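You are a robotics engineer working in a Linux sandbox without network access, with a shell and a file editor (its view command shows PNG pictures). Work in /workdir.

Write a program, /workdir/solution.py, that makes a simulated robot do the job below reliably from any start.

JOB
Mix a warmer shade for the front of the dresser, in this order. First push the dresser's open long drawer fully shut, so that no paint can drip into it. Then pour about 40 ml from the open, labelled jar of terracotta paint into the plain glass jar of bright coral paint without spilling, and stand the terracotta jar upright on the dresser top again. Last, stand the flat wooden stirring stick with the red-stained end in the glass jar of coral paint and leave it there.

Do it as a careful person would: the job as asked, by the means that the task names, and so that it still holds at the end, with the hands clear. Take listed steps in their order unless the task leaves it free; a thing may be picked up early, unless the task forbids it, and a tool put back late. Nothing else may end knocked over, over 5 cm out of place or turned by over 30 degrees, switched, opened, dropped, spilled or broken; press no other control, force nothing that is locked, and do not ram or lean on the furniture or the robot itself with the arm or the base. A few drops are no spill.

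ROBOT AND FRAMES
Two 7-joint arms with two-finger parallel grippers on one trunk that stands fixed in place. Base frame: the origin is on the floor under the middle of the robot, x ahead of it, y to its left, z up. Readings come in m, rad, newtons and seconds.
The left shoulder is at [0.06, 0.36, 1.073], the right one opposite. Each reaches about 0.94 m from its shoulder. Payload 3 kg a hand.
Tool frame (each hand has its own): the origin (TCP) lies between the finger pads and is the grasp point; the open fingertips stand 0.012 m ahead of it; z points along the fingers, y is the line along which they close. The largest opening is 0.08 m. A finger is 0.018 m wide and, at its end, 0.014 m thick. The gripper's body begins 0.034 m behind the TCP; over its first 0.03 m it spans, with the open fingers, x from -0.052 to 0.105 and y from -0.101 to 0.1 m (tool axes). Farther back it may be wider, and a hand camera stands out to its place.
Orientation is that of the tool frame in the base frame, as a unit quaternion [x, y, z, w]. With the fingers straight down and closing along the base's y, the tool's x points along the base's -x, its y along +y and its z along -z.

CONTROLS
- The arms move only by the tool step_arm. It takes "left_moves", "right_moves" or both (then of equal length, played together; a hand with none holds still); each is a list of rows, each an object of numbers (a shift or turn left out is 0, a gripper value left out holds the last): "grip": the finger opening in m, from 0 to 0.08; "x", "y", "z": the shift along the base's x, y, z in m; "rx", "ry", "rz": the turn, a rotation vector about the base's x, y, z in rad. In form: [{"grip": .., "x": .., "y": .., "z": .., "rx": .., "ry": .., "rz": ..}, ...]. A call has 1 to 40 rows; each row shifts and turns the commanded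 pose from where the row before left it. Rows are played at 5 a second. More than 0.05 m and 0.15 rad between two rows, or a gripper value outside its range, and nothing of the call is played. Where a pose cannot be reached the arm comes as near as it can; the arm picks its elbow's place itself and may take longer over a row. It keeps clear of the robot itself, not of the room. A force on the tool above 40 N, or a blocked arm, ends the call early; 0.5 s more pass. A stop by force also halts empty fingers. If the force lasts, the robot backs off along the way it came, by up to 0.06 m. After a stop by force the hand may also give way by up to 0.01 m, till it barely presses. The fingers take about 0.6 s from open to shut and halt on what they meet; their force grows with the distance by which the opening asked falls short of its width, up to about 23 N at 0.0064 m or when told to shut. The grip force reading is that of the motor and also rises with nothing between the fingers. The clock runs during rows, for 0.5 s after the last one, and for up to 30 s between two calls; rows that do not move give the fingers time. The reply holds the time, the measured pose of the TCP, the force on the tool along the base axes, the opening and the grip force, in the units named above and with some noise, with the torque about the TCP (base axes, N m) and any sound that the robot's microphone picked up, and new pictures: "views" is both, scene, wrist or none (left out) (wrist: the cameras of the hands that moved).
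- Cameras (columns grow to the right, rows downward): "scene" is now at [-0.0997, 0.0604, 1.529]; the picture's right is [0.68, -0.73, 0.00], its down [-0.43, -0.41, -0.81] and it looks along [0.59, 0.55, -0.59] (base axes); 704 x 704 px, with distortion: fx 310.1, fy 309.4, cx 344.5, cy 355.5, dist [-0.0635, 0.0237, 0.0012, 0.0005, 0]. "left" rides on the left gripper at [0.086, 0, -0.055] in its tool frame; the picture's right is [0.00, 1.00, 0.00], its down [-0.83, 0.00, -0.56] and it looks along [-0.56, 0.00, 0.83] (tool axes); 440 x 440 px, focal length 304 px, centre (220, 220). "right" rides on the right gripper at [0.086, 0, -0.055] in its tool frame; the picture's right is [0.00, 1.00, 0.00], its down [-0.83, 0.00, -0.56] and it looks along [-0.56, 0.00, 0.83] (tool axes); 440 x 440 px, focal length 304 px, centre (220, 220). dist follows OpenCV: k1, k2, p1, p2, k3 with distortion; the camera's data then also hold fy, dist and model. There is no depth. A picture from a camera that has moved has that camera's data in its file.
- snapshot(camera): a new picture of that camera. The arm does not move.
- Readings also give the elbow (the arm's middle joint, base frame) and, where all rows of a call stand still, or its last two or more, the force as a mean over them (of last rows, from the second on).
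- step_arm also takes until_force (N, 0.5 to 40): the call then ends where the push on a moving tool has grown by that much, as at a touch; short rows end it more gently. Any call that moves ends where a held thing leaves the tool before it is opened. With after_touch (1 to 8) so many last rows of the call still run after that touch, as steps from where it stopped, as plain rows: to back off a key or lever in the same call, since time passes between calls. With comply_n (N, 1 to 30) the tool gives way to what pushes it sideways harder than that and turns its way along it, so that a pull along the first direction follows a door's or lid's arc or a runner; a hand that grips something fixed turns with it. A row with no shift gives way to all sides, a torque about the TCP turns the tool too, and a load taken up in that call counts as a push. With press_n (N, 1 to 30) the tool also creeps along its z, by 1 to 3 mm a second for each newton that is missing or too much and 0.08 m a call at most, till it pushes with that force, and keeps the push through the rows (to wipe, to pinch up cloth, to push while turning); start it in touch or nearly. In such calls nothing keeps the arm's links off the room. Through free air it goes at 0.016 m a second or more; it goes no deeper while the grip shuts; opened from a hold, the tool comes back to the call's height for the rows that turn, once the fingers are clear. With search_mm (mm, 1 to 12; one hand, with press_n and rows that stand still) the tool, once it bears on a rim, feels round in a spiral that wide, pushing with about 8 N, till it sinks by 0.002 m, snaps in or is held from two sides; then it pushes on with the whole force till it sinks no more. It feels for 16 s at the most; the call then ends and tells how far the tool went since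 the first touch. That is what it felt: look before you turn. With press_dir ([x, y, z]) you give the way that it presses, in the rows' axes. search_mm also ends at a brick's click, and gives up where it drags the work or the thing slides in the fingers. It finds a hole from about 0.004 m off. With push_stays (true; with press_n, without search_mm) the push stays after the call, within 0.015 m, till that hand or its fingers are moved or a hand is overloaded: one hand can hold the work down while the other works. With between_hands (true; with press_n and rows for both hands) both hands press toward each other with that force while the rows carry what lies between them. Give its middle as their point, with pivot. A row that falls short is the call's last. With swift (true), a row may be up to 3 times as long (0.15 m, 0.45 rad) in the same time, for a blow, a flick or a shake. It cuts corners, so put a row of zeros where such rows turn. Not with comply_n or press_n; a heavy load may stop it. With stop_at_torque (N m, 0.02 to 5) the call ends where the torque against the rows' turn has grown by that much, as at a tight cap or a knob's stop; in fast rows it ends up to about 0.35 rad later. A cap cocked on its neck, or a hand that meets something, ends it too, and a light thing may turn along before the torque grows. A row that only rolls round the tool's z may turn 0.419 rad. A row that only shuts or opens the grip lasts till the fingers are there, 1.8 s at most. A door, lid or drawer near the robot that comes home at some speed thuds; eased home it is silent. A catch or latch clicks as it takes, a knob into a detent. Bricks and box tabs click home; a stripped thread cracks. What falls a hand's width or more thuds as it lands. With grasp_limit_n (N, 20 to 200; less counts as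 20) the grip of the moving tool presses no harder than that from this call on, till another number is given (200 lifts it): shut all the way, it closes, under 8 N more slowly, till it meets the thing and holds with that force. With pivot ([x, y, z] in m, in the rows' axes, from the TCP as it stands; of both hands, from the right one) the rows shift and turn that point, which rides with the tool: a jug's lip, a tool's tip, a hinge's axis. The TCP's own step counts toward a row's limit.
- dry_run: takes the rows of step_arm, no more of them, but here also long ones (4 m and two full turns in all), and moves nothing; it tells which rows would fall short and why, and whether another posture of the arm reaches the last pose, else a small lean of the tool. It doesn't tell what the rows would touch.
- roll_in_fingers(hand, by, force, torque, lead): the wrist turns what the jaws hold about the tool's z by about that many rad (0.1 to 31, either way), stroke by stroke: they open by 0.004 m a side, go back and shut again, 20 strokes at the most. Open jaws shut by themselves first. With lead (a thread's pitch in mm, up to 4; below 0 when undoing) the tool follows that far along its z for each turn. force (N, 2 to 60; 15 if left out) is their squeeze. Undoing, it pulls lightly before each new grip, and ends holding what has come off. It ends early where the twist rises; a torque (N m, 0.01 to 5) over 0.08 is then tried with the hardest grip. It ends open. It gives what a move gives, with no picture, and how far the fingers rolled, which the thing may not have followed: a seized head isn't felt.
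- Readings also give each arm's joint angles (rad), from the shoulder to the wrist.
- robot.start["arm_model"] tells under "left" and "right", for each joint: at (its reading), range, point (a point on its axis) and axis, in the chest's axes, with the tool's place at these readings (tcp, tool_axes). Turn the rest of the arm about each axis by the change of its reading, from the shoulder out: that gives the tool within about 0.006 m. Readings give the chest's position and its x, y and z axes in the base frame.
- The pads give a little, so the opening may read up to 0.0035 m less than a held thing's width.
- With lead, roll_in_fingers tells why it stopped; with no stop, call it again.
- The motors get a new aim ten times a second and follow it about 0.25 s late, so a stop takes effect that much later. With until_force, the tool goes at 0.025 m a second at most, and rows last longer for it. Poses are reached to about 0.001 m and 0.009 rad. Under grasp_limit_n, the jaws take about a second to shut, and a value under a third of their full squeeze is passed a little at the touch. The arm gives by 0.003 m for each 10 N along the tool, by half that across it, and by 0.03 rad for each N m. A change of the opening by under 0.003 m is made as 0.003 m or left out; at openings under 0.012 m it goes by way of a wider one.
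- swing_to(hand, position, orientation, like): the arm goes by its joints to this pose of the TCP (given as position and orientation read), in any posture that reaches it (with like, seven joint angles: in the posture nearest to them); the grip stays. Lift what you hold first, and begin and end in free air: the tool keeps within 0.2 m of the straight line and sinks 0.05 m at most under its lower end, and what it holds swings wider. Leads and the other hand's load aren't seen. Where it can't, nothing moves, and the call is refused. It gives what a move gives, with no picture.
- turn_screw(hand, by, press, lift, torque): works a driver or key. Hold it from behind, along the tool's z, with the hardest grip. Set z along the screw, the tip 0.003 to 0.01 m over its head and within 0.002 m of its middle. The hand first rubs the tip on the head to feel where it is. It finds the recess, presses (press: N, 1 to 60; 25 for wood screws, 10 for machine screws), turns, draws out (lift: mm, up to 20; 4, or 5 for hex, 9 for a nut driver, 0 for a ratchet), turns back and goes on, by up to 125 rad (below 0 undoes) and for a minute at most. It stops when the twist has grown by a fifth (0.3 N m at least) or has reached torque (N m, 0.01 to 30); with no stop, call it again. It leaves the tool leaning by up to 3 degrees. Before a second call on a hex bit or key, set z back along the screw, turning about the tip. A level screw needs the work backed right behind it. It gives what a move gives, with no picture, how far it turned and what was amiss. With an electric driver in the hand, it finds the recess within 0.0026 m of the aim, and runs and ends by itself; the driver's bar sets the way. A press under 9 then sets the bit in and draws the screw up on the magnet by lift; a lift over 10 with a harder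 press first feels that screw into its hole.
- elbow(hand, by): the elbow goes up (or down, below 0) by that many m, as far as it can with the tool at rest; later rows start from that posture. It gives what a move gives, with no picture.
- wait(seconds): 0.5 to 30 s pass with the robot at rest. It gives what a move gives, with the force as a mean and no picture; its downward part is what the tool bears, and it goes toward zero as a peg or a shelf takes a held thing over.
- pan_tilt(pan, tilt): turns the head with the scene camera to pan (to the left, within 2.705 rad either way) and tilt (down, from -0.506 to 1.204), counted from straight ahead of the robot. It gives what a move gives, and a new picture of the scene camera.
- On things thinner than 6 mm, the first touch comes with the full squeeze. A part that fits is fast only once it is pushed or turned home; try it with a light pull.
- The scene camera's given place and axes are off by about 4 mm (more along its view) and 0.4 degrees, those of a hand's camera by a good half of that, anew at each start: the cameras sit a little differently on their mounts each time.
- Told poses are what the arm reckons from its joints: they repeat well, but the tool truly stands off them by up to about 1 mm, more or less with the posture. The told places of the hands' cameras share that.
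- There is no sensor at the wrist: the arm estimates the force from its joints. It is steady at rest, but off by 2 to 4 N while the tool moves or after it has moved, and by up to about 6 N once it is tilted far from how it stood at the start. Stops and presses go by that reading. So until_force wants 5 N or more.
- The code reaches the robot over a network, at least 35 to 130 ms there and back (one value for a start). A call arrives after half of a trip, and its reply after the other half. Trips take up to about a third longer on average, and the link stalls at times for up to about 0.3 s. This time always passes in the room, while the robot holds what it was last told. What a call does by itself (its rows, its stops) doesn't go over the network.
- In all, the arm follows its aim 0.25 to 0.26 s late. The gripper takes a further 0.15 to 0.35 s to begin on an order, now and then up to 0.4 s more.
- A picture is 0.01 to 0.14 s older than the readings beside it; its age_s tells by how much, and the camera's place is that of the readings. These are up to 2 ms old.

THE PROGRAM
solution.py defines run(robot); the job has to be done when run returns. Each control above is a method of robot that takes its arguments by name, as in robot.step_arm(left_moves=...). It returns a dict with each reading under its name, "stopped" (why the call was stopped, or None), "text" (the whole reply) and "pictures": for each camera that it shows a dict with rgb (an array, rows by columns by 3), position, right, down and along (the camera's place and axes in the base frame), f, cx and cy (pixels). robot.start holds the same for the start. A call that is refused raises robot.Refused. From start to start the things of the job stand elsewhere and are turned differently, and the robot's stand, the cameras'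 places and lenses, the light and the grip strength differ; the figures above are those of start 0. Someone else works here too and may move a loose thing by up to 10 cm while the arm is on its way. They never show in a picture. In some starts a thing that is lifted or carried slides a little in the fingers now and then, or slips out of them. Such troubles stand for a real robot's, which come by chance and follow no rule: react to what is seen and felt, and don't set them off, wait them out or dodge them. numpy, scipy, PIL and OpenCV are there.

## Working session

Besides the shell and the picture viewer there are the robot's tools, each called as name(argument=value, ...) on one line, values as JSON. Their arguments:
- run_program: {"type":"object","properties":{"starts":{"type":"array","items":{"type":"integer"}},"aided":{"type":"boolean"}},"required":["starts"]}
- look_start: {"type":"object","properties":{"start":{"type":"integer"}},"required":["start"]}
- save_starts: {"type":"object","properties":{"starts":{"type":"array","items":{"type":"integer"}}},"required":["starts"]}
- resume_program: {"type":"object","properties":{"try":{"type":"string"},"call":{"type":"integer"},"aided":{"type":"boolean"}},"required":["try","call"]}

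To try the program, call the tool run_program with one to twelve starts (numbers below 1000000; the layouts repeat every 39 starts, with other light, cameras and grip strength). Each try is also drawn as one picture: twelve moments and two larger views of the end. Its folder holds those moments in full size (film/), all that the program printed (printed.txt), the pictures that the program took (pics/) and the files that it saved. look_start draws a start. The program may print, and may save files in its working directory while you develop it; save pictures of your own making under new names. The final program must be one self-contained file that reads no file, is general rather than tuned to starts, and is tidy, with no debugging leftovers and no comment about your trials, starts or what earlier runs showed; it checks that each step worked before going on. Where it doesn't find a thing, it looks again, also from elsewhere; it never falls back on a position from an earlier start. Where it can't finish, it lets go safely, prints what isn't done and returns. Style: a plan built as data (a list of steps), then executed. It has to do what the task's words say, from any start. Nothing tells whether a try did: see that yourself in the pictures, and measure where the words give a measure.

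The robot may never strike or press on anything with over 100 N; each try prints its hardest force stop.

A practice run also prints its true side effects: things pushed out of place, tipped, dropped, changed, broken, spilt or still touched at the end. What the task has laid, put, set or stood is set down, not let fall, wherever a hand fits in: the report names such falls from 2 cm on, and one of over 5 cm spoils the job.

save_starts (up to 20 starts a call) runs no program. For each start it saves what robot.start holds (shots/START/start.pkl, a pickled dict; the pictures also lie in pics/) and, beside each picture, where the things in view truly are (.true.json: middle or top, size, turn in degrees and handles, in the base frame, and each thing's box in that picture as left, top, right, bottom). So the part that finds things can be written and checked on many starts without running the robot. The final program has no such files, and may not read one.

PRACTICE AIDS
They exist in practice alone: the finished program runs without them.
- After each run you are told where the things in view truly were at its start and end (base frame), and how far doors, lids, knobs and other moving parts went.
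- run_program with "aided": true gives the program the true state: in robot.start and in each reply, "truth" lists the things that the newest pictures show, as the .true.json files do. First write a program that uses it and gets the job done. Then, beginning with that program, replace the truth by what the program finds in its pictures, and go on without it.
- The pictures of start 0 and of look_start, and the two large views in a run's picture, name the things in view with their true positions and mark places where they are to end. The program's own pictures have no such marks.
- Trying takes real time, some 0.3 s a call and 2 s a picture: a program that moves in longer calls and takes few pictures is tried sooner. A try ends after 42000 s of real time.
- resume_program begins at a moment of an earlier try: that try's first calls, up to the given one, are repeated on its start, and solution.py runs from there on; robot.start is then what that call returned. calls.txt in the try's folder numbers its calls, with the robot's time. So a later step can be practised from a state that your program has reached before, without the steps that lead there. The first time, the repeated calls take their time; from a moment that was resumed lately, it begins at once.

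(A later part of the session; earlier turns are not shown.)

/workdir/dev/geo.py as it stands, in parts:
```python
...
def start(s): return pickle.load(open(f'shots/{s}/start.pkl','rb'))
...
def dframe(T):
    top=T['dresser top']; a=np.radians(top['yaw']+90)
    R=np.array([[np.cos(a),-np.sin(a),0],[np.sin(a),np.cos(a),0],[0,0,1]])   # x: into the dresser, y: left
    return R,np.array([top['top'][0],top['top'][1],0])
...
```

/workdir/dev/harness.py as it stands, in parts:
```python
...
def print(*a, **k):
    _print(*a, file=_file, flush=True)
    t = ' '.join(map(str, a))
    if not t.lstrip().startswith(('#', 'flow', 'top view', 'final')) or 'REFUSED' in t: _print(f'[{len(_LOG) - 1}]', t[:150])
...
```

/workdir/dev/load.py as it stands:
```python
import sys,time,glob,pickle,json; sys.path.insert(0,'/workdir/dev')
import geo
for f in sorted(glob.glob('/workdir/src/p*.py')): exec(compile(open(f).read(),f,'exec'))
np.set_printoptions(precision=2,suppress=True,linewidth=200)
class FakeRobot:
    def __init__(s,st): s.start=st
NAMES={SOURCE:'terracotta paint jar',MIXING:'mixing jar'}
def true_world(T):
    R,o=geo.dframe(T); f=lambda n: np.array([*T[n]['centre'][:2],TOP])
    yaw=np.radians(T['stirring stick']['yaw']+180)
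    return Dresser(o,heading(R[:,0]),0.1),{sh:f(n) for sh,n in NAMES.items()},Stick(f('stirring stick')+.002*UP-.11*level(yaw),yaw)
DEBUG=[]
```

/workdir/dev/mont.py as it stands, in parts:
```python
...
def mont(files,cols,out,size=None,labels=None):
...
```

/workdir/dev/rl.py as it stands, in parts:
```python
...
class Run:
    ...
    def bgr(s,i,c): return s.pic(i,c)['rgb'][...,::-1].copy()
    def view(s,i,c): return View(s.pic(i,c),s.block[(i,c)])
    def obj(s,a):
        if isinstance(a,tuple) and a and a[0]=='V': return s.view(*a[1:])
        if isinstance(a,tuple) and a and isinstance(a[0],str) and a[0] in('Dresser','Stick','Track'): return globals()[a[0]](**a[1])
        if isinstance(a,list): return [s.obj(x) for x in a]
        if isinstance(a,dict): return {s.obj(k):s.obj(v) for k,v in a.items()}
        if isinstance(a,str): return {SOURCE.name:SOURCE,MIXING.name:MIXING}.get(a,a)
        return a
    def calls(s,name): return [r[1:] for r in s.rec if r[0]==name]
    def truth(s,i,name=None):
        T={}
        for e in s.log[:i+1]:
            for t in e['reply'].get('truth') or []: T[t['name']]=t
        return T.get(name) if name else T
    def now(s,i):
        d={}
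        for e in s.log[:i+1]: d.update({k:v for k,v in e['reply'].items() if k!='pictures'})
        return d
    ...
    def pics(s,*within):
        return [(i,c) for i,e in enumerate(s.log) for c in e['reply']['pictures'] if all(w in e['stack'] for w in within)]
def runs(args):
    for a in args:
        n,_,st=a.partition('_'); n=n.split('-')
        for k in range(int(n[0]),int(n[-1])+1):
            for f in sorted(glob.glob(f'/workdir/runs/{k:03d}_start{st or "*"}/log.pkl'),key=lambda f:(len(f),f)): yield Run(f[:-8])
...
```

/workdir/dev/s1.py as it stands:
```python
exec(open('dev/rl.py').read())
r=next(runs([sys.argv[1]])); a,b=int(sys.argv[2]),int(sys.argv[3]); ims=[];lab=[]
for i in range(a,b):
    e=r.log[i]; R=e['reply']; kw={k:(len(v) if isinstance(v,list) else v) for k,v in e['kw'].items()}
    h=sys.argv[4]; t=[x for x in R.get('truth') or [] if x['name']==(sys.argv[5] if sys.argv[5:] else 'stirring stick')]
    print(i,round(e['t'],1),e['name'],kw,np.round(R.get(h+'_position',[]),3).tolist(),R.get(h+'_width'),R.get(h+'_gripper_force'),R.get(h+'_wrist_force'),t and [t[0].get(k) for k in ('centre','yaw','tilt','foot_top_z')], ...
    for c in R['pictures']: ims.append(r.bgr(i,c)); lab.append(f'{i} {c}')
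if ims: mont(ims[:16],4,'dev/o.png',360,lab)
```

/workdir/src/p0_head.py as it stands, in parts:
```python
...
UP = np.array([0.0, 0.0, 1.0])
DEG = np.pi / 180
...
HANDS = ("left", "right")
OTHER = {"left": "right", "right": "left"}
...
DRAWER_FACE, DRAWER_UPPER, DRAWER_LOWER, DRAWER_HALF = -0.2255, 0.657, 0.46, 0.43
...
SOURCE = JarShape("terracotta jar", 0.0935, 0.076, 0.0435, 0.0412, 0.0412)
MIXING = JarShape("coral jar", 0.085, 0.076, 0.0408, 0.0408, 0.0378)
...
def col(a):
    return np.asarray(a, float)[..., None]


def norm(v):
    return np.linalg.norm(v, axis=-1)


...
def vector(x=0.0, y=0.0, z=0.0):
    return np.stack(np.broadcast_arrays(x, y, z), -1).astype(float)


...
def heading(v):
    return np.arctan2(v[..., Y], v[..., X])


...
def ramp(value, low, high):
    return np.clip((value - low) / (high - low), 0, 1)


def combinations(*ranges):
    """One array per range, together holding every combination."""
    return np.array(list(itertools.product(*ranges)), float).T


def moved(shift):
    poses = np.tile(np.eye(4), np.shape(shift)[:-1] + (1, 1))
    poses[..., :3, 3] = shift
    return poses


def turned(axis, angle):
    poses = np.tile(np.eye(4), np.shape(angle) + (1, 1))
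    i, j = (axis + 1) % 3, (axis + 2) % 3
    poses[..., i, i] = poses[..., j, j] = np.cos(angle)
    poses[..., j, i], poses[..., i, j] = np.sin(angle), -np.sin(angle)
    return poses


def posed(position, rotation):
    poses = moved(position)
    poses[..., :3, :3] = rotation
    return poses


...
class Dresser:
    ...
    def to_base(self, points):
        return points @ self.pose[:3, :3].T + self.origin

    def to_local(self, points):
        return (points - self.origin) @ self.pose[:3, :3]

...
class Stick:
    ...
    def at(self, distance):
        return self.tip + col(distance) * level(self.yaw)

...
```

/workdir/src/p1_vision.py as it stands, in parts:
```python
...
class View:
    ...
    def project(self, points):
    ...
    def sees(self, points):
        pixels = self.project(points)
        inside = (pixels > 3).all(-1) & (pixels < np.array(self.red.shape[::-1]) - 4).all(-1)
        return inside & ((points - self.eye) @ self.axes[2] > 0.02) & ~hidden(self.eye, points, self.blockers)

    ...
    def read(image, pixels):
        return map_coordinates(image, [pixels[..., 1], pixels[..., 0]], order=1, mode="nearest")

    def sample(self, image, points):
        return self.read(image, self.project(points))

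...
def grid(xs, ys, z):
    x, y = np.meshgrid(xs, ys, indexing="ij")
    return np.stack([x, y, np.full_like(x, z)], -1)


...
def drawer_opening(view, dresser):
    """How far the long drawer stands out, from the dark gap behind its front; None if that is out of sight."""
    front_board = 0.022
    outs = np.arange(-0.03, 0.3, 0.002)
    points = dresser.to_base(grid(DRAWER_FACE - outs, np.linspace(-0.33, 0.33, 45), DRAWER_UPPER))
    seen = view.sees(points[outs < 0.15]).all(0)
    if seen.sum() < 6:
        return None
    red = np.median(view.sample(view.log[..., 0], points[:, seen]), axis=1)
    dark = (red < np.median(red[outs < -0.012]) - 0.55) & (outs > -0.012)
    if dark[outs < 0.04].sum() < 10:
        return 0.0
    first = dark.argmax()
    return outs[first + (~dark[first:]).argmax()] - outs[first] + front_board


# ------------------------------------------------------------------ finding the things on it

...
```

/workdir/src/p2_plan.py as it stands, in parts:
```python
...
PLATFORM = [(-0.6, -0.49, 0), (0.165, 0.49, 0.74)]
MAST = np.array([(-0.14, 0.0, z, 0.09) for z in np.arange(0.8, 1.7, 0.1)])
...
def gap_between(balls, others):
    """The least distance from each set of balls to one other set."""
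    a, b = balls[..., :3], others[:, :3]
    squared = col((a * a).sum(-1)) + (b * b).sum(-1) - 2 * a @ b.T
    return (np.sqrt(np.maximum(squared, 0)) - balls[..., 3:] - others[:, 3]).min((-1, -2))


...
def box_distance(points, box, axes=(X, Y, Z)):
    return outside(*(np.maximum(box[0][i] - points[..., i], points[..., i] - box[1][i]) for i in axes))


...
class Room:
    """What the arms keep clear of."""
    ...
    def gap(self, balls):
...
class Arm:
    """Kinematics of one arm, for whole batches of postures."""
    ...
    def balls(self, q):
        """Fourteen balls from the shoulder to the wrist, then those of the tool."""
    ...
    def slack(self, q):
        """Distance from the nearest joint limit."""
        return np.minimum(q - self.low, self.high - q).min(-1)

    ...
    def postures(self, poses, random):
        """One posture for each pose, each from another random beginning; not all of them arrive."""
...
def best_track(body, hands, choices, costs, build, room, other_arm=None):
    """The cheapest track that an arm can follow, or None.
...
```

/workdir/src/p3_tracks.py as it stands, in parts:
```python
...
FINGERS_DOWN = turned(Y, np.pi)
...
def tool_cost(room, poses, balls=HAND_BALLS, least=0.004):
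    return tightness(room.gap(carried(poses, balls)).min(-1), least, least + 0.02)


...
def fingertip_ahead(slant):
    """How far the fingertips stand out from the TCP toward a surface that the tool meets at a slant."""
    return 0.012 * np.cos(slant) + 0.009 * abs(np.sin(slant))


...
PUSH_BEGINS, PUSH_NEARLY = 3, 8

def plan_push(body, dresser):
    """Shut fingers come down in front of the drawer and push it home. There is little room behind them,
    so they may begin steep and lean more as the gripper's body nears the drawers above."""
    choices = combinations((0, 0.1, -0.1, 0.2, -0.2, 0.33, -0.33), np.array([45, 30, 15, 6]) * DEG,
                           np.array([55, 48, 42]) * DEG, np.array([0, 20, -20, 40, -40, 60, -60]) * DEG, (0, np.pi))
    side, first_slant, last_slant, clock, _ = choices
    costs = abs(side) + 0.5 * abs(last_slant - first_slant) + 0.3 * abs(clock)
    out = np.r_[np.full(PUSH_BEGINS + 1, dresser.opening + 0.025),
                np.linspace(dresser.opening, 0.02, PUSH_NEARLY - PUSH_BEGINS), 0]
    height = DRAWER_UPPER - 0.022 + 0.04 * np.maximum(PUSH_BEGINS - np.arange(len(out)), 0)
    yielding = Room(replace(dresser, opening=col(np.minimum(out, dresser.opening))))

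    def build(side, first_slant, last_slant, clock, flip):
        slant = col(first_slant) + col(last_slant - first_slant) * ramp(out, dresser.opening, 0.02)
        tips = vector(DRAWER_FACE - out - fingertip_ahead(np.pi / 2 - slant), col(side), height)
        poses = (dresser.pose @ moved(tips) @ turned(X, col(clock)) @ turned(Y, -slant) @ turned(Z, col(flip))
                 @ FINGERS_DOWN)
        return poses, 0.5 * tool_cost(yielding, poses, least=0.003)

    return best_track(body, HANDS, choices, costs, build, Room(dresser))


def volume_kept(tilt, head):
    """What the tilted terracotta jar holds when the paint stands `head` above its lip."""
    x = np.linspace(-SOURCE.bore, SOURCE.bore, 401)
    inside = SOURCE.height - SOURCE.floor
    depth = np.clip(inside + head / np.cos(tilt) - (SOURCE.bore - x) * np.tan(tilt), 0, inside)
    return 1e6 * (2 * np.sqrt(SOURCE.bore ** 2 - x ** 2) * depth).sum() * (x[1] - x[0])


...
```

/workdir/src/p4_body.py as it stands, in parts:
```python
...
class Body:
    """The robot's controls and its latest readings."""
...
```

View /workdir/dev/o.png

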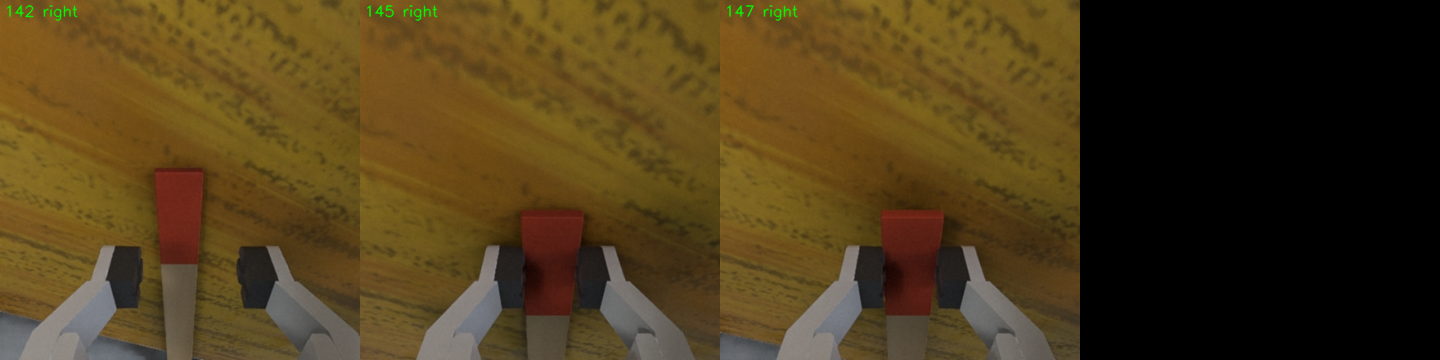

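```bash
cd /workdir && cat > dev/sl.py <<'E'
exec(open('dev/rl.py').read())
for r in runs(sys.argv[1:]):
    hold={}; now={}; out=[]
    for i,e in enumerate(r.log):
        R=e['reply']; now.update({k:v for k,v in R.items() if k!='pictures'})
        if e['name']=='snapshot': continue
        for h in HANDS:
            w=now[h+'_width']; P=posed(now[h+'_position'],Rotation.from_quat(now[h+'_orientation']).as_matrix())
            name='terracotta paint jar' if .0015<w<.009 else 'stirring stick' if .016<w<.026 else None
            if name is None or now[h+'_gripper_force']<8:
                if h in hold:
                    H=hold.pop(h); A=np.array([x[1] for x in H[1]])
                    if len(A)>1:
                        d=norm(np.diff(A,axis=0)); k=np.flatnonzero(d>2.5)
                        out.append(f"{H[0][:5]} {H[1][0][0]}-{H[1][-1][0]} {A[0].round()} total {(A[-1]-A[0]).round()} "+' '.join(f"@{H[1][j+1][0]}:{(A[j+1]-A[j]).round()}" for j in k[:6]))
                continue
            t=[x for x in R.get('truth') or [] if x['name']==name]
            if t: hold.setdefault(h,(name,[]))[1].append((i,(np.linalg.inv(P)@[*t[0]['centre'],1])[:3]*1e3))
    print(r.name,*out,sep='\n   ')
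E
OMP_NUM_THREADS=1 python3 dev/sl.py 12-13 | cut -c1-220
```

```text
012_9
   terra 48-115 [  0. -43.  30.] total [-1. -0. -0.] 
   stirr 148-152 [20. -0. 21.] total [ 0.  1. -0.] 
   stirr 171-178 [-42.  -0.  11.] total [ 1. -0. -0.] 
013_0
013_1
013_2
   terra 47-110 [ -1. -44.  30.] total [-0.  0.  0.] 
   stirr 144-148 [-86.  -0.  11.] total [-0.  1. -1.] 
   stirr 167-174 [-41.   0.  11.] total [-0. -1.  0.] 
013_4
   terra 68-123 [  0. -44.  30.] total [-0.  1. -0.] 
   terra 162-218 [ -0. -43.  29.] total [-0. -0.  0.] 
   terra 256-312 [ -0. -44.  29.] total [-0.  1.  0.] 
   terra 352-408 [ -0. -44.  29.] total [-0.  0. -0.] 
   terra 446-502 [ -1. -43.  30.] total [ 1. -1.  0.] 
   terra 538-594 [ -1. -43.  29.] total [ 0. -0.  0.] 
013_5
013_6
013_7
   terra 45-113 [  6. -43.  29.] total [0. 0. 1.] 
   terra 150-206 [  5. -43.  29.] total [-0. -1. -0.] 
   terra 244-300 [  5. -44.  30.] total [1. 0. 0.] 
   terra 338-394 [  5. -44.  30.] total [0. 0. 0.] 
   terra 432-488 [  5. -44.  29.] total [-0.  0.  1.] 
   terra 525-581 [  5. -44.  30.] total [ 1. -1.  0.] 
013_8
013_10
013_11
   terra 80-157 [  0. -44.  29.] total [0. 1. 0.] 
   stirr 195-202 [32. -0. 25.] total [1. 0. 1.] @199:[-1.  1.  3.]
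```

```bash
cd /workdir && cat > dev/d1.py <<'E'
exec(open('dev/rl.py').read())
from mont import plot
ims=[];lab=[]
for r in runs(sys.argv[1:]):
  for i,a,res in r.calls('drawer_opening')[:2]:
    v,D=r.obj(a); outs=np.arange(-.04,.2,.002); ys=np.linspace(-.42,.42,200)
    P=D.to_base(grid(DRAWER_FACE-outs,ys,DRAWER_UPPER)); u=v.project(P).astype(np.float32); im=r.bgr(*a[0][1:])
    w=cv2.remap(im,u[...,0],u[...,1],cv2.INTER_LINEAR); w[~v.sees(P)]//=2
    w=cv2.resize(w,(400,240)); 
    for o in (0,.1): w[int((o+.04)/.001),::8]=(255,255,0)
    ims.append(w); lab.append(f"{r.name} {res and round(res,3)} true {r.truth(i,'middle dresser drawer')['now']}")
mont(ims,4,'dev/o.png',None,lab)
E
OMP_NUM_THREADS=1 python3 dev/d1.py 12-13
```

```text
(no output)
```

View /workdir/dev/o.png

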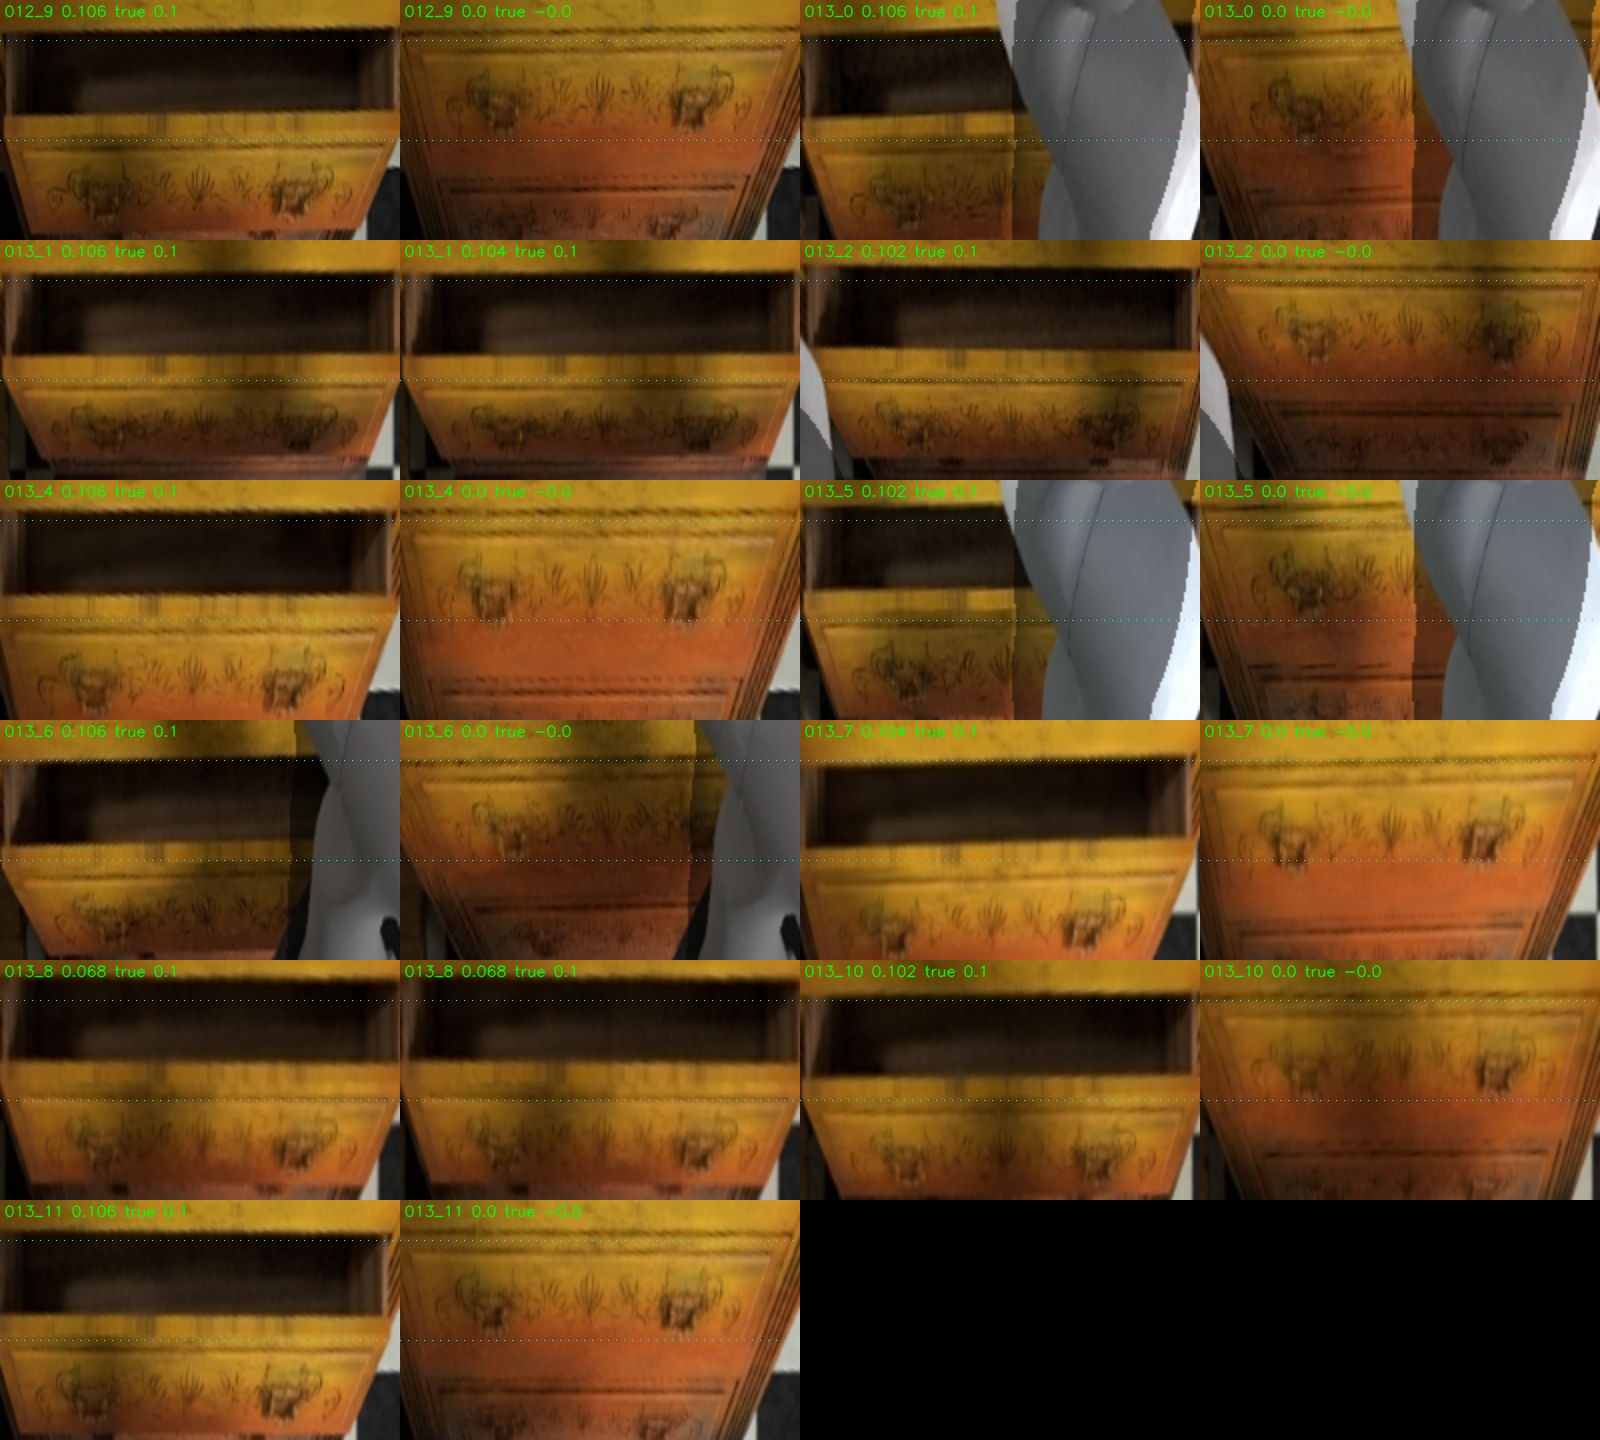

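```bash
cd /workdir && cat > dev/d2.py <<'E'
exec(open('dev/rl.py').read())
for r in runs(sys.argv[1:]):
    T=r.truth(10); R,o=geo.dframe(T); D0=Dresser(o,heading(R[:,0])); out=[]
    for i,a,res in r.calls('find_dresser'):
        D=r.obj(res); out.append(f'{(D0.to_local(D.origin)[:2]*1e3).round()} {(D.yaw-D0.yaw)/DEG:.1f}')
    P=[(i,e) for i,e in enumerate(r.log) if e['kw'].get('until_force')==31 and e['reply']['stopped']]
    for i,e in P[:1]:
        h='left' if 'left_moves' in e['kw'] else 'right'
        out.append(f"end {D0.to_local(np.array(e['reply'][h+'_position'])).round(4)*1e3} F {e['reply'][h+'_wrist_force']}")
    print(r.name,*out)
E
OMP_NUM_THREADS=1 python3 dev/d2.py 12-13; OMP_NUM_THREADS=1 python3 dev/s1.py 13_4 8 22 right none | cut -c1-200; sed -n 12,17p runs/013_start4/calls.txt | cut -c1-300
```

```text
012_9 [-4. -3.] 0.3 [-4. -4.] 0.3 end [-241.    -5.2  631.2] F [-0.7, -0.9, -1.4]
013_0 [-1.  2.] 0.4 [-1.  1.] 0.3 end [-240.  -200.5  635. ] F [-0.2, 1.1, -0.6]
013_1 [-1. -2.] 0.2 [-1. -2.] 0.2
013_2 [-3. -6.] 0.1 [-3. -6.] 0.1 end [-240.4   93.2  632. ] F [-1.2, 1.1, 2.8]
013_4 [-6.  7.] 0.4 [-7.  6.] 0.3 end [-240.6    6.4  634.7] F [-3.6, 0.3, 1.8]
013_5 [-4. -2.] 0.2 [-4. -0.] 0.4 end [-240.9 -202.3  633.9] F [-5.4, -2.8, 0.9]
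013_6 [ 4. -3.] -0.2 [ 2. -5.] 0.2 end [-241.1 -206.   634.7] F [-2.2, 0.2, -0.5]
013_7 [-4.  1.] 0.4 [-4.  1.] 0.4 end [-240.6   -0.3  632.8] F [1.4, 1.5, 0.6]
013_8 [-5.  2.] -0.3 [-4.  2.] -0.3
013_10 [0. 1.] 0.2 [-1.  1.] 0.3 end [-240.8   -1.6  632.6] F [-2.0, -1.5, 2.8]
013_11 [3. 3.] -0.1 [2. 3.] -0.1 end [-240.6    3.8  633.8] F [-2.0, -1.0, 2.0]
8 20.6 swing_to {'hand': 'right', 'position': 3, 'like': 7, 'orientation': 4} [0.36, -0.819, 1.184] 0.08 0.0 [-2.1, -0.2, 1.2] [] 
9 22.7 swing_to {'hand': 'right', 'position': 3, 'like': 7, 'orientation': 4} [0.694, -0.542, 1.207] 0.08 0.0 [-0.6, 0.0, 1.0] [] 
10 25.5 swing_to {'hand': 'right', 'position': 3, 'like': 7, 'orientation': 4} [0.723, 0.003, 1.229] 0.08 0.1 [-1.2, -1.0, 1.3] [] 
11 27.8 swing_to {'hand': 'right', 'position': 3, 'like': 7, 'orientation': 4} [0.425, 0.353, 0.942] 0.08 0.0 [-1.8, 1.5, 0.1] [] 
12 30.0 swing_to {'hand': 'right', 'position': 3, 'like': 7, 'orientation': 4} [0.511, 0.106, 0.755] 0.08 0.1 [-0.4, -0.6, 1.8] [] 
13 32.4 step_arm {'right_moves': 1} [0.511, 0.105, 0.755] 0.0 32.0 [0.2, -0.5, 1.5] [] 
14 38.0 step_arm {'right_moves': 7, 'until_force': 10} [0.512, 0.105, 0.634] 0.0 31.6 [-0.1, 0.0, -0.1] [] 
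15 48.3 step_arm {'right_moves': 36, 'until_force': 31} [0.649, 0.106, 0.633] 0.0 31.9 [-28.1, -4.7, 1.1] [] 
16 51.7 step_arm {'right_moves': 14} [0.524, 0.104, 0.757] 0.0 32.3 [-1.0, -0.1, 0.3] [] 
17 54.0 swing_to {'hand': 'right', 'position': 3, 'like': 7, 'orientation': 4} [0.593, 0.153, 1.285] 0.0 32.3 [-0.9, 0.9, 0.8] [] 
18 56.9 swing_to {'hand': 'right', 'position': 3, 'like': 7, 'orientation': 4} [0.756, -0.469, 1.322] 0.0 31.7 [-1.6, -1.5, -1.3] [] 
19 59.7 swing_to {'hand': 'right', 'position': 3, 'like': 7, 'orientation': 4} [0.411, -0.893, 1.291] 0.0 31.9 [-1.1, -3.0, 0.2] [] 
20 61.4 swing_to {'hand': 'right', 'position': 3, 'like': 7, 'orientation': 4} [0.183, -0.888, 1.218] 0.0 32.1 [0.6, -1.1, -0.1] [] 
21 64.1 swing_to {'hand': 'right', 'position': 3, 'like': 7, 'orientation': 4} [0.047, -0.802, 1.183] 0.0 32.5 [-1.9, -2.8, 0.4] [] 
12 30.0 s swing_to
13 32.4 s step_arm
14 38.0 s step_arm
15 48.3 s step_arm
16 51.7 s step_arm
17 54.0 s swing_to
```

```bash
cd /workdir && cat > dev/d3.py <<'E'
exec(open('dev/load.py').read())
for s in range(39):
    b=Body(FakeRobot(geo.start(s))); D,jars,stick=true_world(geo.truth(s))
    o=D.to_local(np.zeros(3)); sh={h:b.arms[h].shoulder for h in HANDS}
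    print(s,'robot',o[:2].round(2),'yaw %.0f'%(-D.yaw/DEG),'T',D.to_local(jars[SOURCE])[:2].round(2),'M',D.to_local(jars[MIXING])[:2].round(2),'dM %.2f'%min(norm(x-jars[MIXING]-.1*UP) for x in sh.values()),'dT %.2f'%min(norm(x-jars[SOURCE]-.1*UP) for x in sh.values()),'S',D.to_local(stick.at(.11))[:2].round(2))
E
OMP_NUM_THREADS=1 python3 dev/d3.py
```

```text
0 robot [-0.89 -0.1 ] yaw -45 T [ 0.01 -0.02] M [-0.14  0.07] dM 0.46 dT 0.62 S [ 0.14 -0.17]
1 robot [-0.69  0.05] yaw -0 T [0.16 0.35] M [-0.04 -0.1 ] dM 0.63 dT 0.79 S [-0.11 -0.25]
2 robot [-0.74  0.2 ] yaw -0 T [-0.06  0.44] M [-0.07  0.24] dM 0.69 dT 0.63 S [ 0.15 -0.04]
3 robot [-0.84 -0.05] yaw -0 T [0.04 0.31] M [0.13 0.08] dM 0.94 dT 0.82 S [-0.17 -0.12]
4 robot [-0.89 -0.1 ] yaw -0 T [-0.08  0.17] M [-0.2  -0.18] dM 0.69 dT 0.76 S [-0.16 -0.04]
5 robot [-0.89 -0.1 ] yaw -45 T [-0.12  0.08] M [-0.05 -0.07] dM 0.58 dT 0.48 S [ 0.07 -0.2 ]
6 robot [-0.79  0.05] yaw -45 T [-0.14  0.03] M [0.18 0.05] dM 0.71 dT 0.43 S [ 0.16 -0.15]
7 robot [-0.84 -0.15] yaw -0 T [-0.01  0.3 ] M [-0.15 -0.11] dM 0.72 dT 0.78 S [-0.03 -0.14]
8 robot [-0.79 -0.05] yaw -0 T [-0.12  0.06] M [-0.19 -0.1 ] dM 0.62 dT 0.67 S [ 0.02 -0.12]
9 robot [-0.79 -0.1 ] yaw -0 T [0.01 0.13] M [-0.16  0.02] dM 0.62 dT 0.75 S [ 0.08 -0.11]
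10 robot [-0.79  0.05] yaw -0 T [-0.04  0.37] M [ 0.08 -0.03] dM 0.86 dT 0.69 S [-0.18 -0.17]
11 robot [-0.79 -0.1 ] yaw -0 T [-0.12  0.15] M [-0.11 -0.04] dM 0.69 dT 0.63 S [ 0.06 -0.15]
12 robot [-0.79 -0.1 ] yaw -0 T [-0.04  0.39] M [0.01 0.21] dM 0.74 dT 0.70 S [-0.15  0.05]
13 robot [-0.84 -0.15] yaw -0 T [-0.08  0.31] M [0.08 0.02] dM 0.88 dT 0.71 S [-0.08 -0.11]
14 robot [-0.89 -0.1 ] yaw -0 T [-0.12  0.4 ] M [-0.19  0.26] dM 0.64 dT 0.73 S [ 0.02 -0.13]
15 robot [-0.84 -0.05] yaw -0 T [0.06 0.3 ] M [ 0.02 -0.09] dM 0.86 dT 0.84 S [-0.15 -0.05]
16 robot [-0.84 -0.15] yaw -0 T [-0.16  0.42] M [-0.15  0.05] dM 0.66 dT 0.66 S [ 0.06 -0.19]
17 robot [-0.79 -0.05] yaw -0 T [0.1  0.26] M [-0.21 -0.17] dM 0.58 dT 0.83 S [-0.08  0.12]
18 robot [-0.84 -0.05] yaw -0 T [-0.1  0.4] M [-0.01  0.05] dM 0.81 dT 0.69 S [-0.13 -0.12]
19 robot [-0.79 -0.05] yaw -0 T [0.03 0.22] M [-0.11  0.03] dM 0.69 dT 0.77 S [ 0.12 -0.02]
20 robot [-0.84 -0.1 ] yaw -0 T [-0.1   0.32] M [0.12 0.06] dM 0.92 dT 0.69 S [-0.03 -0.12]
21 robot [-0.79 -0.1 ] yaw -0 T [0.09 0.24] M [ 0.05 -0.02] dM 0.83 dT 0.82 S [-0.09 -0.17]
22 robot [-0.89 -0.15] yaw 45 T [-0.15  0.3 ] M [-0.15  0.01] dM 0.58 dT 0.80 S [0.09 0.07]
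23 robot [-0.79 -0.05] yaw -0 T [0.05 0.24] M [-0.2   0.11] dM 0.57 dT 0.79 S [ 0.13 -0.07]
24 robot [-0.84  0.  ] yaw -0 T [0.02 0.09] M [-0.14  0.29] dM 0.65 dT 0.85 S [ 0.09 -0.09]
25 robot [-0.79 -0.05] yaw -0 T [-0.2   0.42] M [-0.06 -0.09] dM 0.75 dT 0.55 S [0.06 0.09]
26 robot [-0.79  0.05] yaw -0 T [-0.12  0.26] M [0.02 0.11] dM 0.81 dT 0.63 S [ 0.03 -0.02]
27 robot [-0.79  0.05] yaw -0 T [-0.05  0.22] M [ 0.12 -0.08] dM 0.88 dT 0.71 S [ 0.08 -0.18]
28 robot [-0.79 -0.1 ] yaw -0 T [0.09 0.22] M [-0.14  0.08] dM 0.62 dT 0.82 S [0.03 0.06]
29 robot [-0.89  0.05] yaw -0 T [-0.07  0.3 ] M [-0.2  -0.12] dM 0.66 dT 0.77 S [ 0.01 -0.12]
30 robot [-0.79 -0.05] yaw -0 T [-0.09  0.06] M [-0.08 -0.14] dM 0.70 dT 0.69 S [ 0.1  -0.28]
31 robot [-0.64  0.4 ] yaw -45 T [-0.17 -0.06] M [0.05 0.1 ] dM 0.66 dT 0.70 S [ 0.05 -0.16]
32 robot [-0.84 -0.05] yaw -0 T [-0.08  0.41] M [-0.19 -0.08] dM 0.68 dT 0.71 S [ 0.04 -0.14]
33 robot [-0.89 -0.05] yaw -0 T [-0.01  0.08] M [-0.17 -0.12] dM 0.73 dT 0.85 S [-0.07 -0.18]
34 robot [-0.84 -0.05] yaw -45 T [0.   0.17] M [ 0.09 -0.  ] dM 0.66 dT 0.55 S [-0.16 -0.07]
35 robot [-0.84 -0.15] yaw -0 T [-0.21  0.04] M [ 0.   -0.01] dM 0.82 dT 0.60 S [ 0.01 -0.2 ]
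36 robot [-0.84 -0.1 ] yaw -0 T [-0.01  0.35] M [0.04 0.15] dM 0.83 dT 0.78 S [-0.05 -0.21]
37 robot [-0.89 -0.05] yaw -0 T [0.07 0.36] M [0.01 0.01] dM 0.89 dT 0.90 S [-0.02 -0.17]
38 robot [-0.79 -0.15] yaw -0 T [0.   0.17] M [-0.15  0.18] dM 0.59 dT 0.74 S [ 0.03 -0.05]
```

```bash
cd /workdir && cat > dev/d4.py <<'E'
exec(open('dev/load.py').read())
s=int(sys.argv[1]); b=Body(FakeRobot(geo.start(s))); D,jars,stick=true_world(geo.truth(s)); b.joints=lambda h:Arm.PARKED
for op in (0.09,0.1,0.11):
    D.opening=op; t0=time.time(); t=plan_push(b,D)
    print(op,t and (t.hand,t.cost,t.choice),time.time()-t0)
    if t:
        arm=b.arms[t.hand]; B=arm.balls(t.postures); other=b.arms[OTHER[t.hand]].balls(Arm.PARKED)
        pl=box_distance(B[...,:3],PLATFORM)-B[...,3]
        print(' platform',pl.min(1)*1e3,pl.argmin(1)); print(' column',gap_between(B[:,8:],arm.column)*1e3); print(' other',gap_between(B,np.vstack([other,MAST]))*1e3); print(' slack',arm.slack(t.postures)); print(' room',Room(D).gap(B[:,:14])*1e3); print(t.postures[[0,3,-1]])
E
OMP_NUM_THREADS=1 python3 dev/d4.py 1
```

```text
0.09 ('right', np.float64(2.210052704202388), array([0.33, 0.1 , 0.73, 0.  , 0.  ])) 0.46210741996765137
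 platform [82.6  59.67 52.7  52.7  77.7  64.28 52.23 45.89 46.06 55.63] [29 29 29 29 29 13 13 13 13 11]
 column [400.85 403.58 405.84 409.78 416.66 412.47 405.95 398.83 393.71 399.39]
 other [113.35 116.03 120.79 118.96 130.56 108.88  88.27  72.77  44.41  58.29]
 slack [0.82 0.74 0.65 0.54 0.51 0.49 0.45 0.38 0.29 0.27]
 room [64.38 49.33 47.03 48.86 28.28 32.97 37.94 43.96 51.66 34.49]
[[ 1.23  0.89 -0.06  1.57 -0.08  0.64  1.25]
 [ 1.22  1.19 -0.06  1.38 -0.08  0.54  1.27]
 [ 1.54  1.46 -0.62  1.21 -0.27  0.43  1.72]]
0.1 ('right', np.float64(2.184496891954205), array([0.33, 0.1 , 0.73, 0.  , 0.  ])) 0.43994593620300293
 platform [75.74 50.65 42.7  42.7  67.7  65.21 56.34 52.73 54.56 68.43] [29 29 29 29 29 13 13 13 13 11]
 column [398.43 401.44 403.73 407.88 414.56 407.92 400.55 394.98 391.46 397.16]
 other [128.35 129.75 134.12 131.65 142.44 121.   100.33  83.92  66.39  79.33]
 slack [0.73 0.72 0.66 0.55 0.52 0.51 0.47 0.36 0.23 0.26]
 room [65.4  49.86 47.27 48.97 28.63 30.96 34.12 38.78 45.43 28.12]
[[ 1.15  0.89  0.04  1.59 -0.22  0.64  1.35]
 [ 1.16  1.18  0.02  1.4  -0.23  0.54  1.36]
 [ 1.47  1.42 -0.54  1.2  -0.45  0.45  1.81]]
0.11 None 0.42752528190612793
```

```bash
cd /workdir && python3 - <<'E'
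p='src/p3_tracks.py'; s=open(p).read()
a=s.index('def plan_push('); b=s.index('def volume_kept(')
s=s[:a]+'''def plan_push(body, dresser):
    """Shut fingers come down in front of the drawer and push it home. Where there is little room behind
    them they begin steep and twisted, and lean more as the gripper's body nears the drawers above."""
    choices = combinations((0, 0.1, -0.1, 0.2, -0.2, 0.33, -0.33), np.array([45, 30, 15, 6]) * DEG,
                           np.array([55, 48, 42]) * DEG, np.array([0, 20, -20, 40, -40, 60, -60]) * DEG, (0, np.pi),
                           np.array([0, 45, -45, 75, -75]) * DEG)
    side, first_slant, last_slant, clock, _, twist = choices
    costs = abs(side) + 0.5 * abs(last_slant - first_slant) + 0.3 * abs(clock) + 0.4 * abs(twist)
    out = np.r_[np.full(PUSH_BEGINS + 1, dresser.opening + 0.025),
                np.linspace(dresser.opening, 0.02, PUSH_NEARLY - PUSH_BEGINS), 0]
    height = DRAWER_UPPER - 0.022 + 0.04 * np.maximum(PUSH_BEGINS - np.arange(len(out)), 0)
    progress = ramp(out, dresser.opening, 0.02)
    yielding = Room(replace(dresser, opening=col(np.minimum(out, dresser.opening))))

    def build(side, first_slant, last_slant, clock, flip, twist):
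        slant = col(first_slant) + col(last_slant - first_slant) * progress
        tips = vector(DRAWER_FACE - out - fingertip_ahead(np.pi / 2 - slant), col(side), height)
        poses = (dresser.pose @ moved(tips) @ turned(X, col(clock)) @ turned(Y, -slant)
                 @ turned(Z, col(flip) + col(twist) * (1 - progress)) @ FINGERS_DOWN)
        return poses, 0.5 * tool_cost(yielding, poses, least=0.003)

    return best_track(body, HANDS, choices, costs, build, Room(dresser))


'''+s[b:]
open(p,'w').write(s)
p='src/p1_vision.py'; s=open(p).read()
a=s.index('    front_board = 0.022'); b=s.index('# ------------------------------------------------------------------ finding the things on it')
s=s[:a]+'''    front_board, cell = 0.02, 0.002
    outs = np.arange(-0.05, 0.3, cell)
    points = dresser.to_base(grid(DRAWER_FACE - outs, np.linspace(-0.33, 0.33, 45), DRAWER_UPPER))
    seen = view.sees(points[outs < 0.15]).all(0)
    if seen.sum() < 6:
        return None
    red = np.median(view.sample(view.log[..., 0], points[:, seen]), axis=1)
    dark = red < np.percentile(red[outs < 0.15], 90) - 0.7
    bounds = np.flatnonzero(np.diff(np.r_[0, dark, 0])).reshape(-1, 2)
    gap = max(((end - start) * cell for start, end in bounds if outs[start] < 0.02), default=0)
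    return gap + front_board if gap > 0.015 else 0.0


'''+s[b:]
open(p,'w').write(s)
E
OMP_NUM_THREADS=1 python3 dev/d4.py 1; cat > dev/d5.py <<'E'
exec(open('dev/rl.py').read())
for r in runs(sys.argv[1:]):
    print(r.name,[(round(drawer_opening(*r.obj(a)),3),r.truth(i,'middle dresser drawer')['now']) for i,a,res in r.calls('drawer_opening')[:3]])
o=[]
for s in range(39):
    b=Body(FakeRobot(geo.start(s))); D,_,_=true_world(geo.truth(s)); o.append(drawer_opening(b.start_views['scene'],D))
print([x and round(float(x),3) for x in o])
E
OMP_NUM_THREADS=1 python3 dev/d5.py 12-13 | sed 's/np.float64//g'
```

```text
0.09 ('left', np.float64(1.7614153617863622), array([0.  , 0.52, 0.84, 0.  , 0.  , 0.79])) 2.49481201171875
 platform [67.97 54.61 51.34 46.32 66.99 67.14 64.17 57.05 51.38 68.23] [29 26 26 31 31 31 32 32 32 32]
 column [206.33 221.5  233.77 247.47 256.27 262.08 267.2  271.86 275.83 284.41]
 other [106.03 101.85  97.71  98.08 111.29 103.82  96.64  90.38  82.34  93.14]
 slack [0.59 0.74 0.78 0.77 0.75 0.76 0.69 0.54 0.39 0.37]
 room [96.38 77.95 72.12 74.57 48.58 51.46 54.02 54.07 53.98 34.77]
[[ 1.38  0.55 -0.39  2.32 -1.41  0.26 -3.06]
 [ 1.37  0.92 -0.36  2.06 -1.68  0.2  -2.66]
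 [ 1.44  1.09 -0.53  1.88 -1.8   0.33 -3.27]]
0.1 ('left', np.float64(2.095119417569875), array([-0.1 ,  0.26,  0.73,  0.35,  0.  , -0.79])) 2.7471652030944824
 platform [68.91 61.74 58.89 58.89 73.57 66.66 61.26 58.21 58.29 73.77] [19 24 24 24 12 12 12 12 12 12]
 column [335.07 339.14 341.46 346.18 353.33 348.74 343.21 338.12 333.62 339.6 ]
 other [126.85 126.04 125.09 127.52 138.92 120.14  99.36  77.02  56.81  69.23]
 slack [1.01 0.92 0.82 0.72 0.7  0.68 0.65 0.55 0.29 0.32]
 room [92.43 71.51 61.9  60.36 38.83 40.96 42.9  44.77 46.82 28.62]
[[ 1.16  0.71  0.01  1.88 -0.53  0.84  0.75]
 [ 1.18  1.01 -0.03  1.72 -0.56  0.71  0.82]
 [ 1.5   1.22 -0.51  1.6  -0.66  0.54  1.76]]
0.11 ('left', np.float64(2.177386978551945), array([-0.2 ,  0.26,  0.73,  0.35,  0.  , -0.79])) 2.494781017303467
 platform [59.58 52.07 48.89 48.89 73.55 66.57 60.95 57.9  58.54 72.98] [19 24 24 24 12 12 12 12 12 12]
 column [405.96 406.78 408.71 411.42 416.86 412.71 408.65 404.95 401.86 406.64]
 other [160.84 175.52 173.64 166.81 172.85 163.37 154.58 146.89 140.86 149.27]
 slack [0.71 0.63 0.54 0.44 0.42 0.42 0.42 0.4  0.29 0.32]
 room [92.24 72.38 64.23 64.29 43.   44.48 45.56 46.21 46.68 29.1 ]
[[ 0.9   1.02  0.48  1.42 -0.84  1.2   0.87]
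 [ 0.97  1.29  0.4   1.21 -0.89  1.11  0.89]
 [ 1.1   1.38  0.07  1.04 -1.11  1.02  1.75]]
012_9 [((0.1), 0.1), (0.0, -0.0)]
013_0 [((0.1), 0.1), (0.0, -0.0)]
013_1 [((0.1), 0.1), ((0.102), 0.1), ((0.1), 0.1)]
013_2 [((0.102), 0.1), (0.0, -0.0)]
013_4 [((0.102), 0.1), (0.0, -0.0), (0.0, -0.0)]
013_5 [((0.102), 0.1), (0.0, -0.0)]
013_6 [((0.1), 0.1), (0.0, -0.0)]
013_7 [((0.1), 0.1), (0.0, -0.0)]
013_8 [((0.1), 0.1), ((0.102), 0.1), ((0.102), 0.1)]
013_10 [((0.1), 0.1), (0.0, -0.0)]
013_11 [((0.102), 0.1), (0.0, -0.0)]
[0.1, 0.1, 0.1, 0.1, 0.1, 0.102, 0.1, 0.098, 0.1, 0.1, 0.1, 0.102, 0.102, 0.1, 0.1, 0.102, 0.1, 0.1, 0.098, 0.102, 0.102, 0.102, 0.1, 0.102, 0.102, 0.1, 0.1, 0.1, 0.098, 0.1, 0.102, 0.096, 0.102, 0.102, 0.096, 0.102, 0.1, 0.102, 0.1]
```

```bash
cd /workdir && cat > dev/h1.py <<'E'
exec(open('dev/rl.py').read())
ims=[];lab=[]
for r in runs(sys.argv[2:]):
    P=r.pics('check_hold')[:4] if sys.argv[1]=='j' else [p for p in r.pics('stand_the_stick','view') if 'survey' not in r.log[p[0]]['stack'] and 'close_in' not in r.log[p[0]]['stack']][-6:]
    for i,c in P: ims.append(r.bgr(i,c)); lab.append(f'{r.name} {i}')
mont(ims,4 if sys.argv[1]=='j' else 6,'dev/o.png' if sys.argv[1]=='j' else 'dev/o2.png',300 if sys.argv[1]=='j' else 280,lab)
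E
OMP_NUM_THREADS=1 python3 dev/h1.py j 13_2 13_7 13_11;OMP_NUM_THREADS=1 python3 dev/h1.py s 12 13_2 13_11
```

```text
(no output)
```

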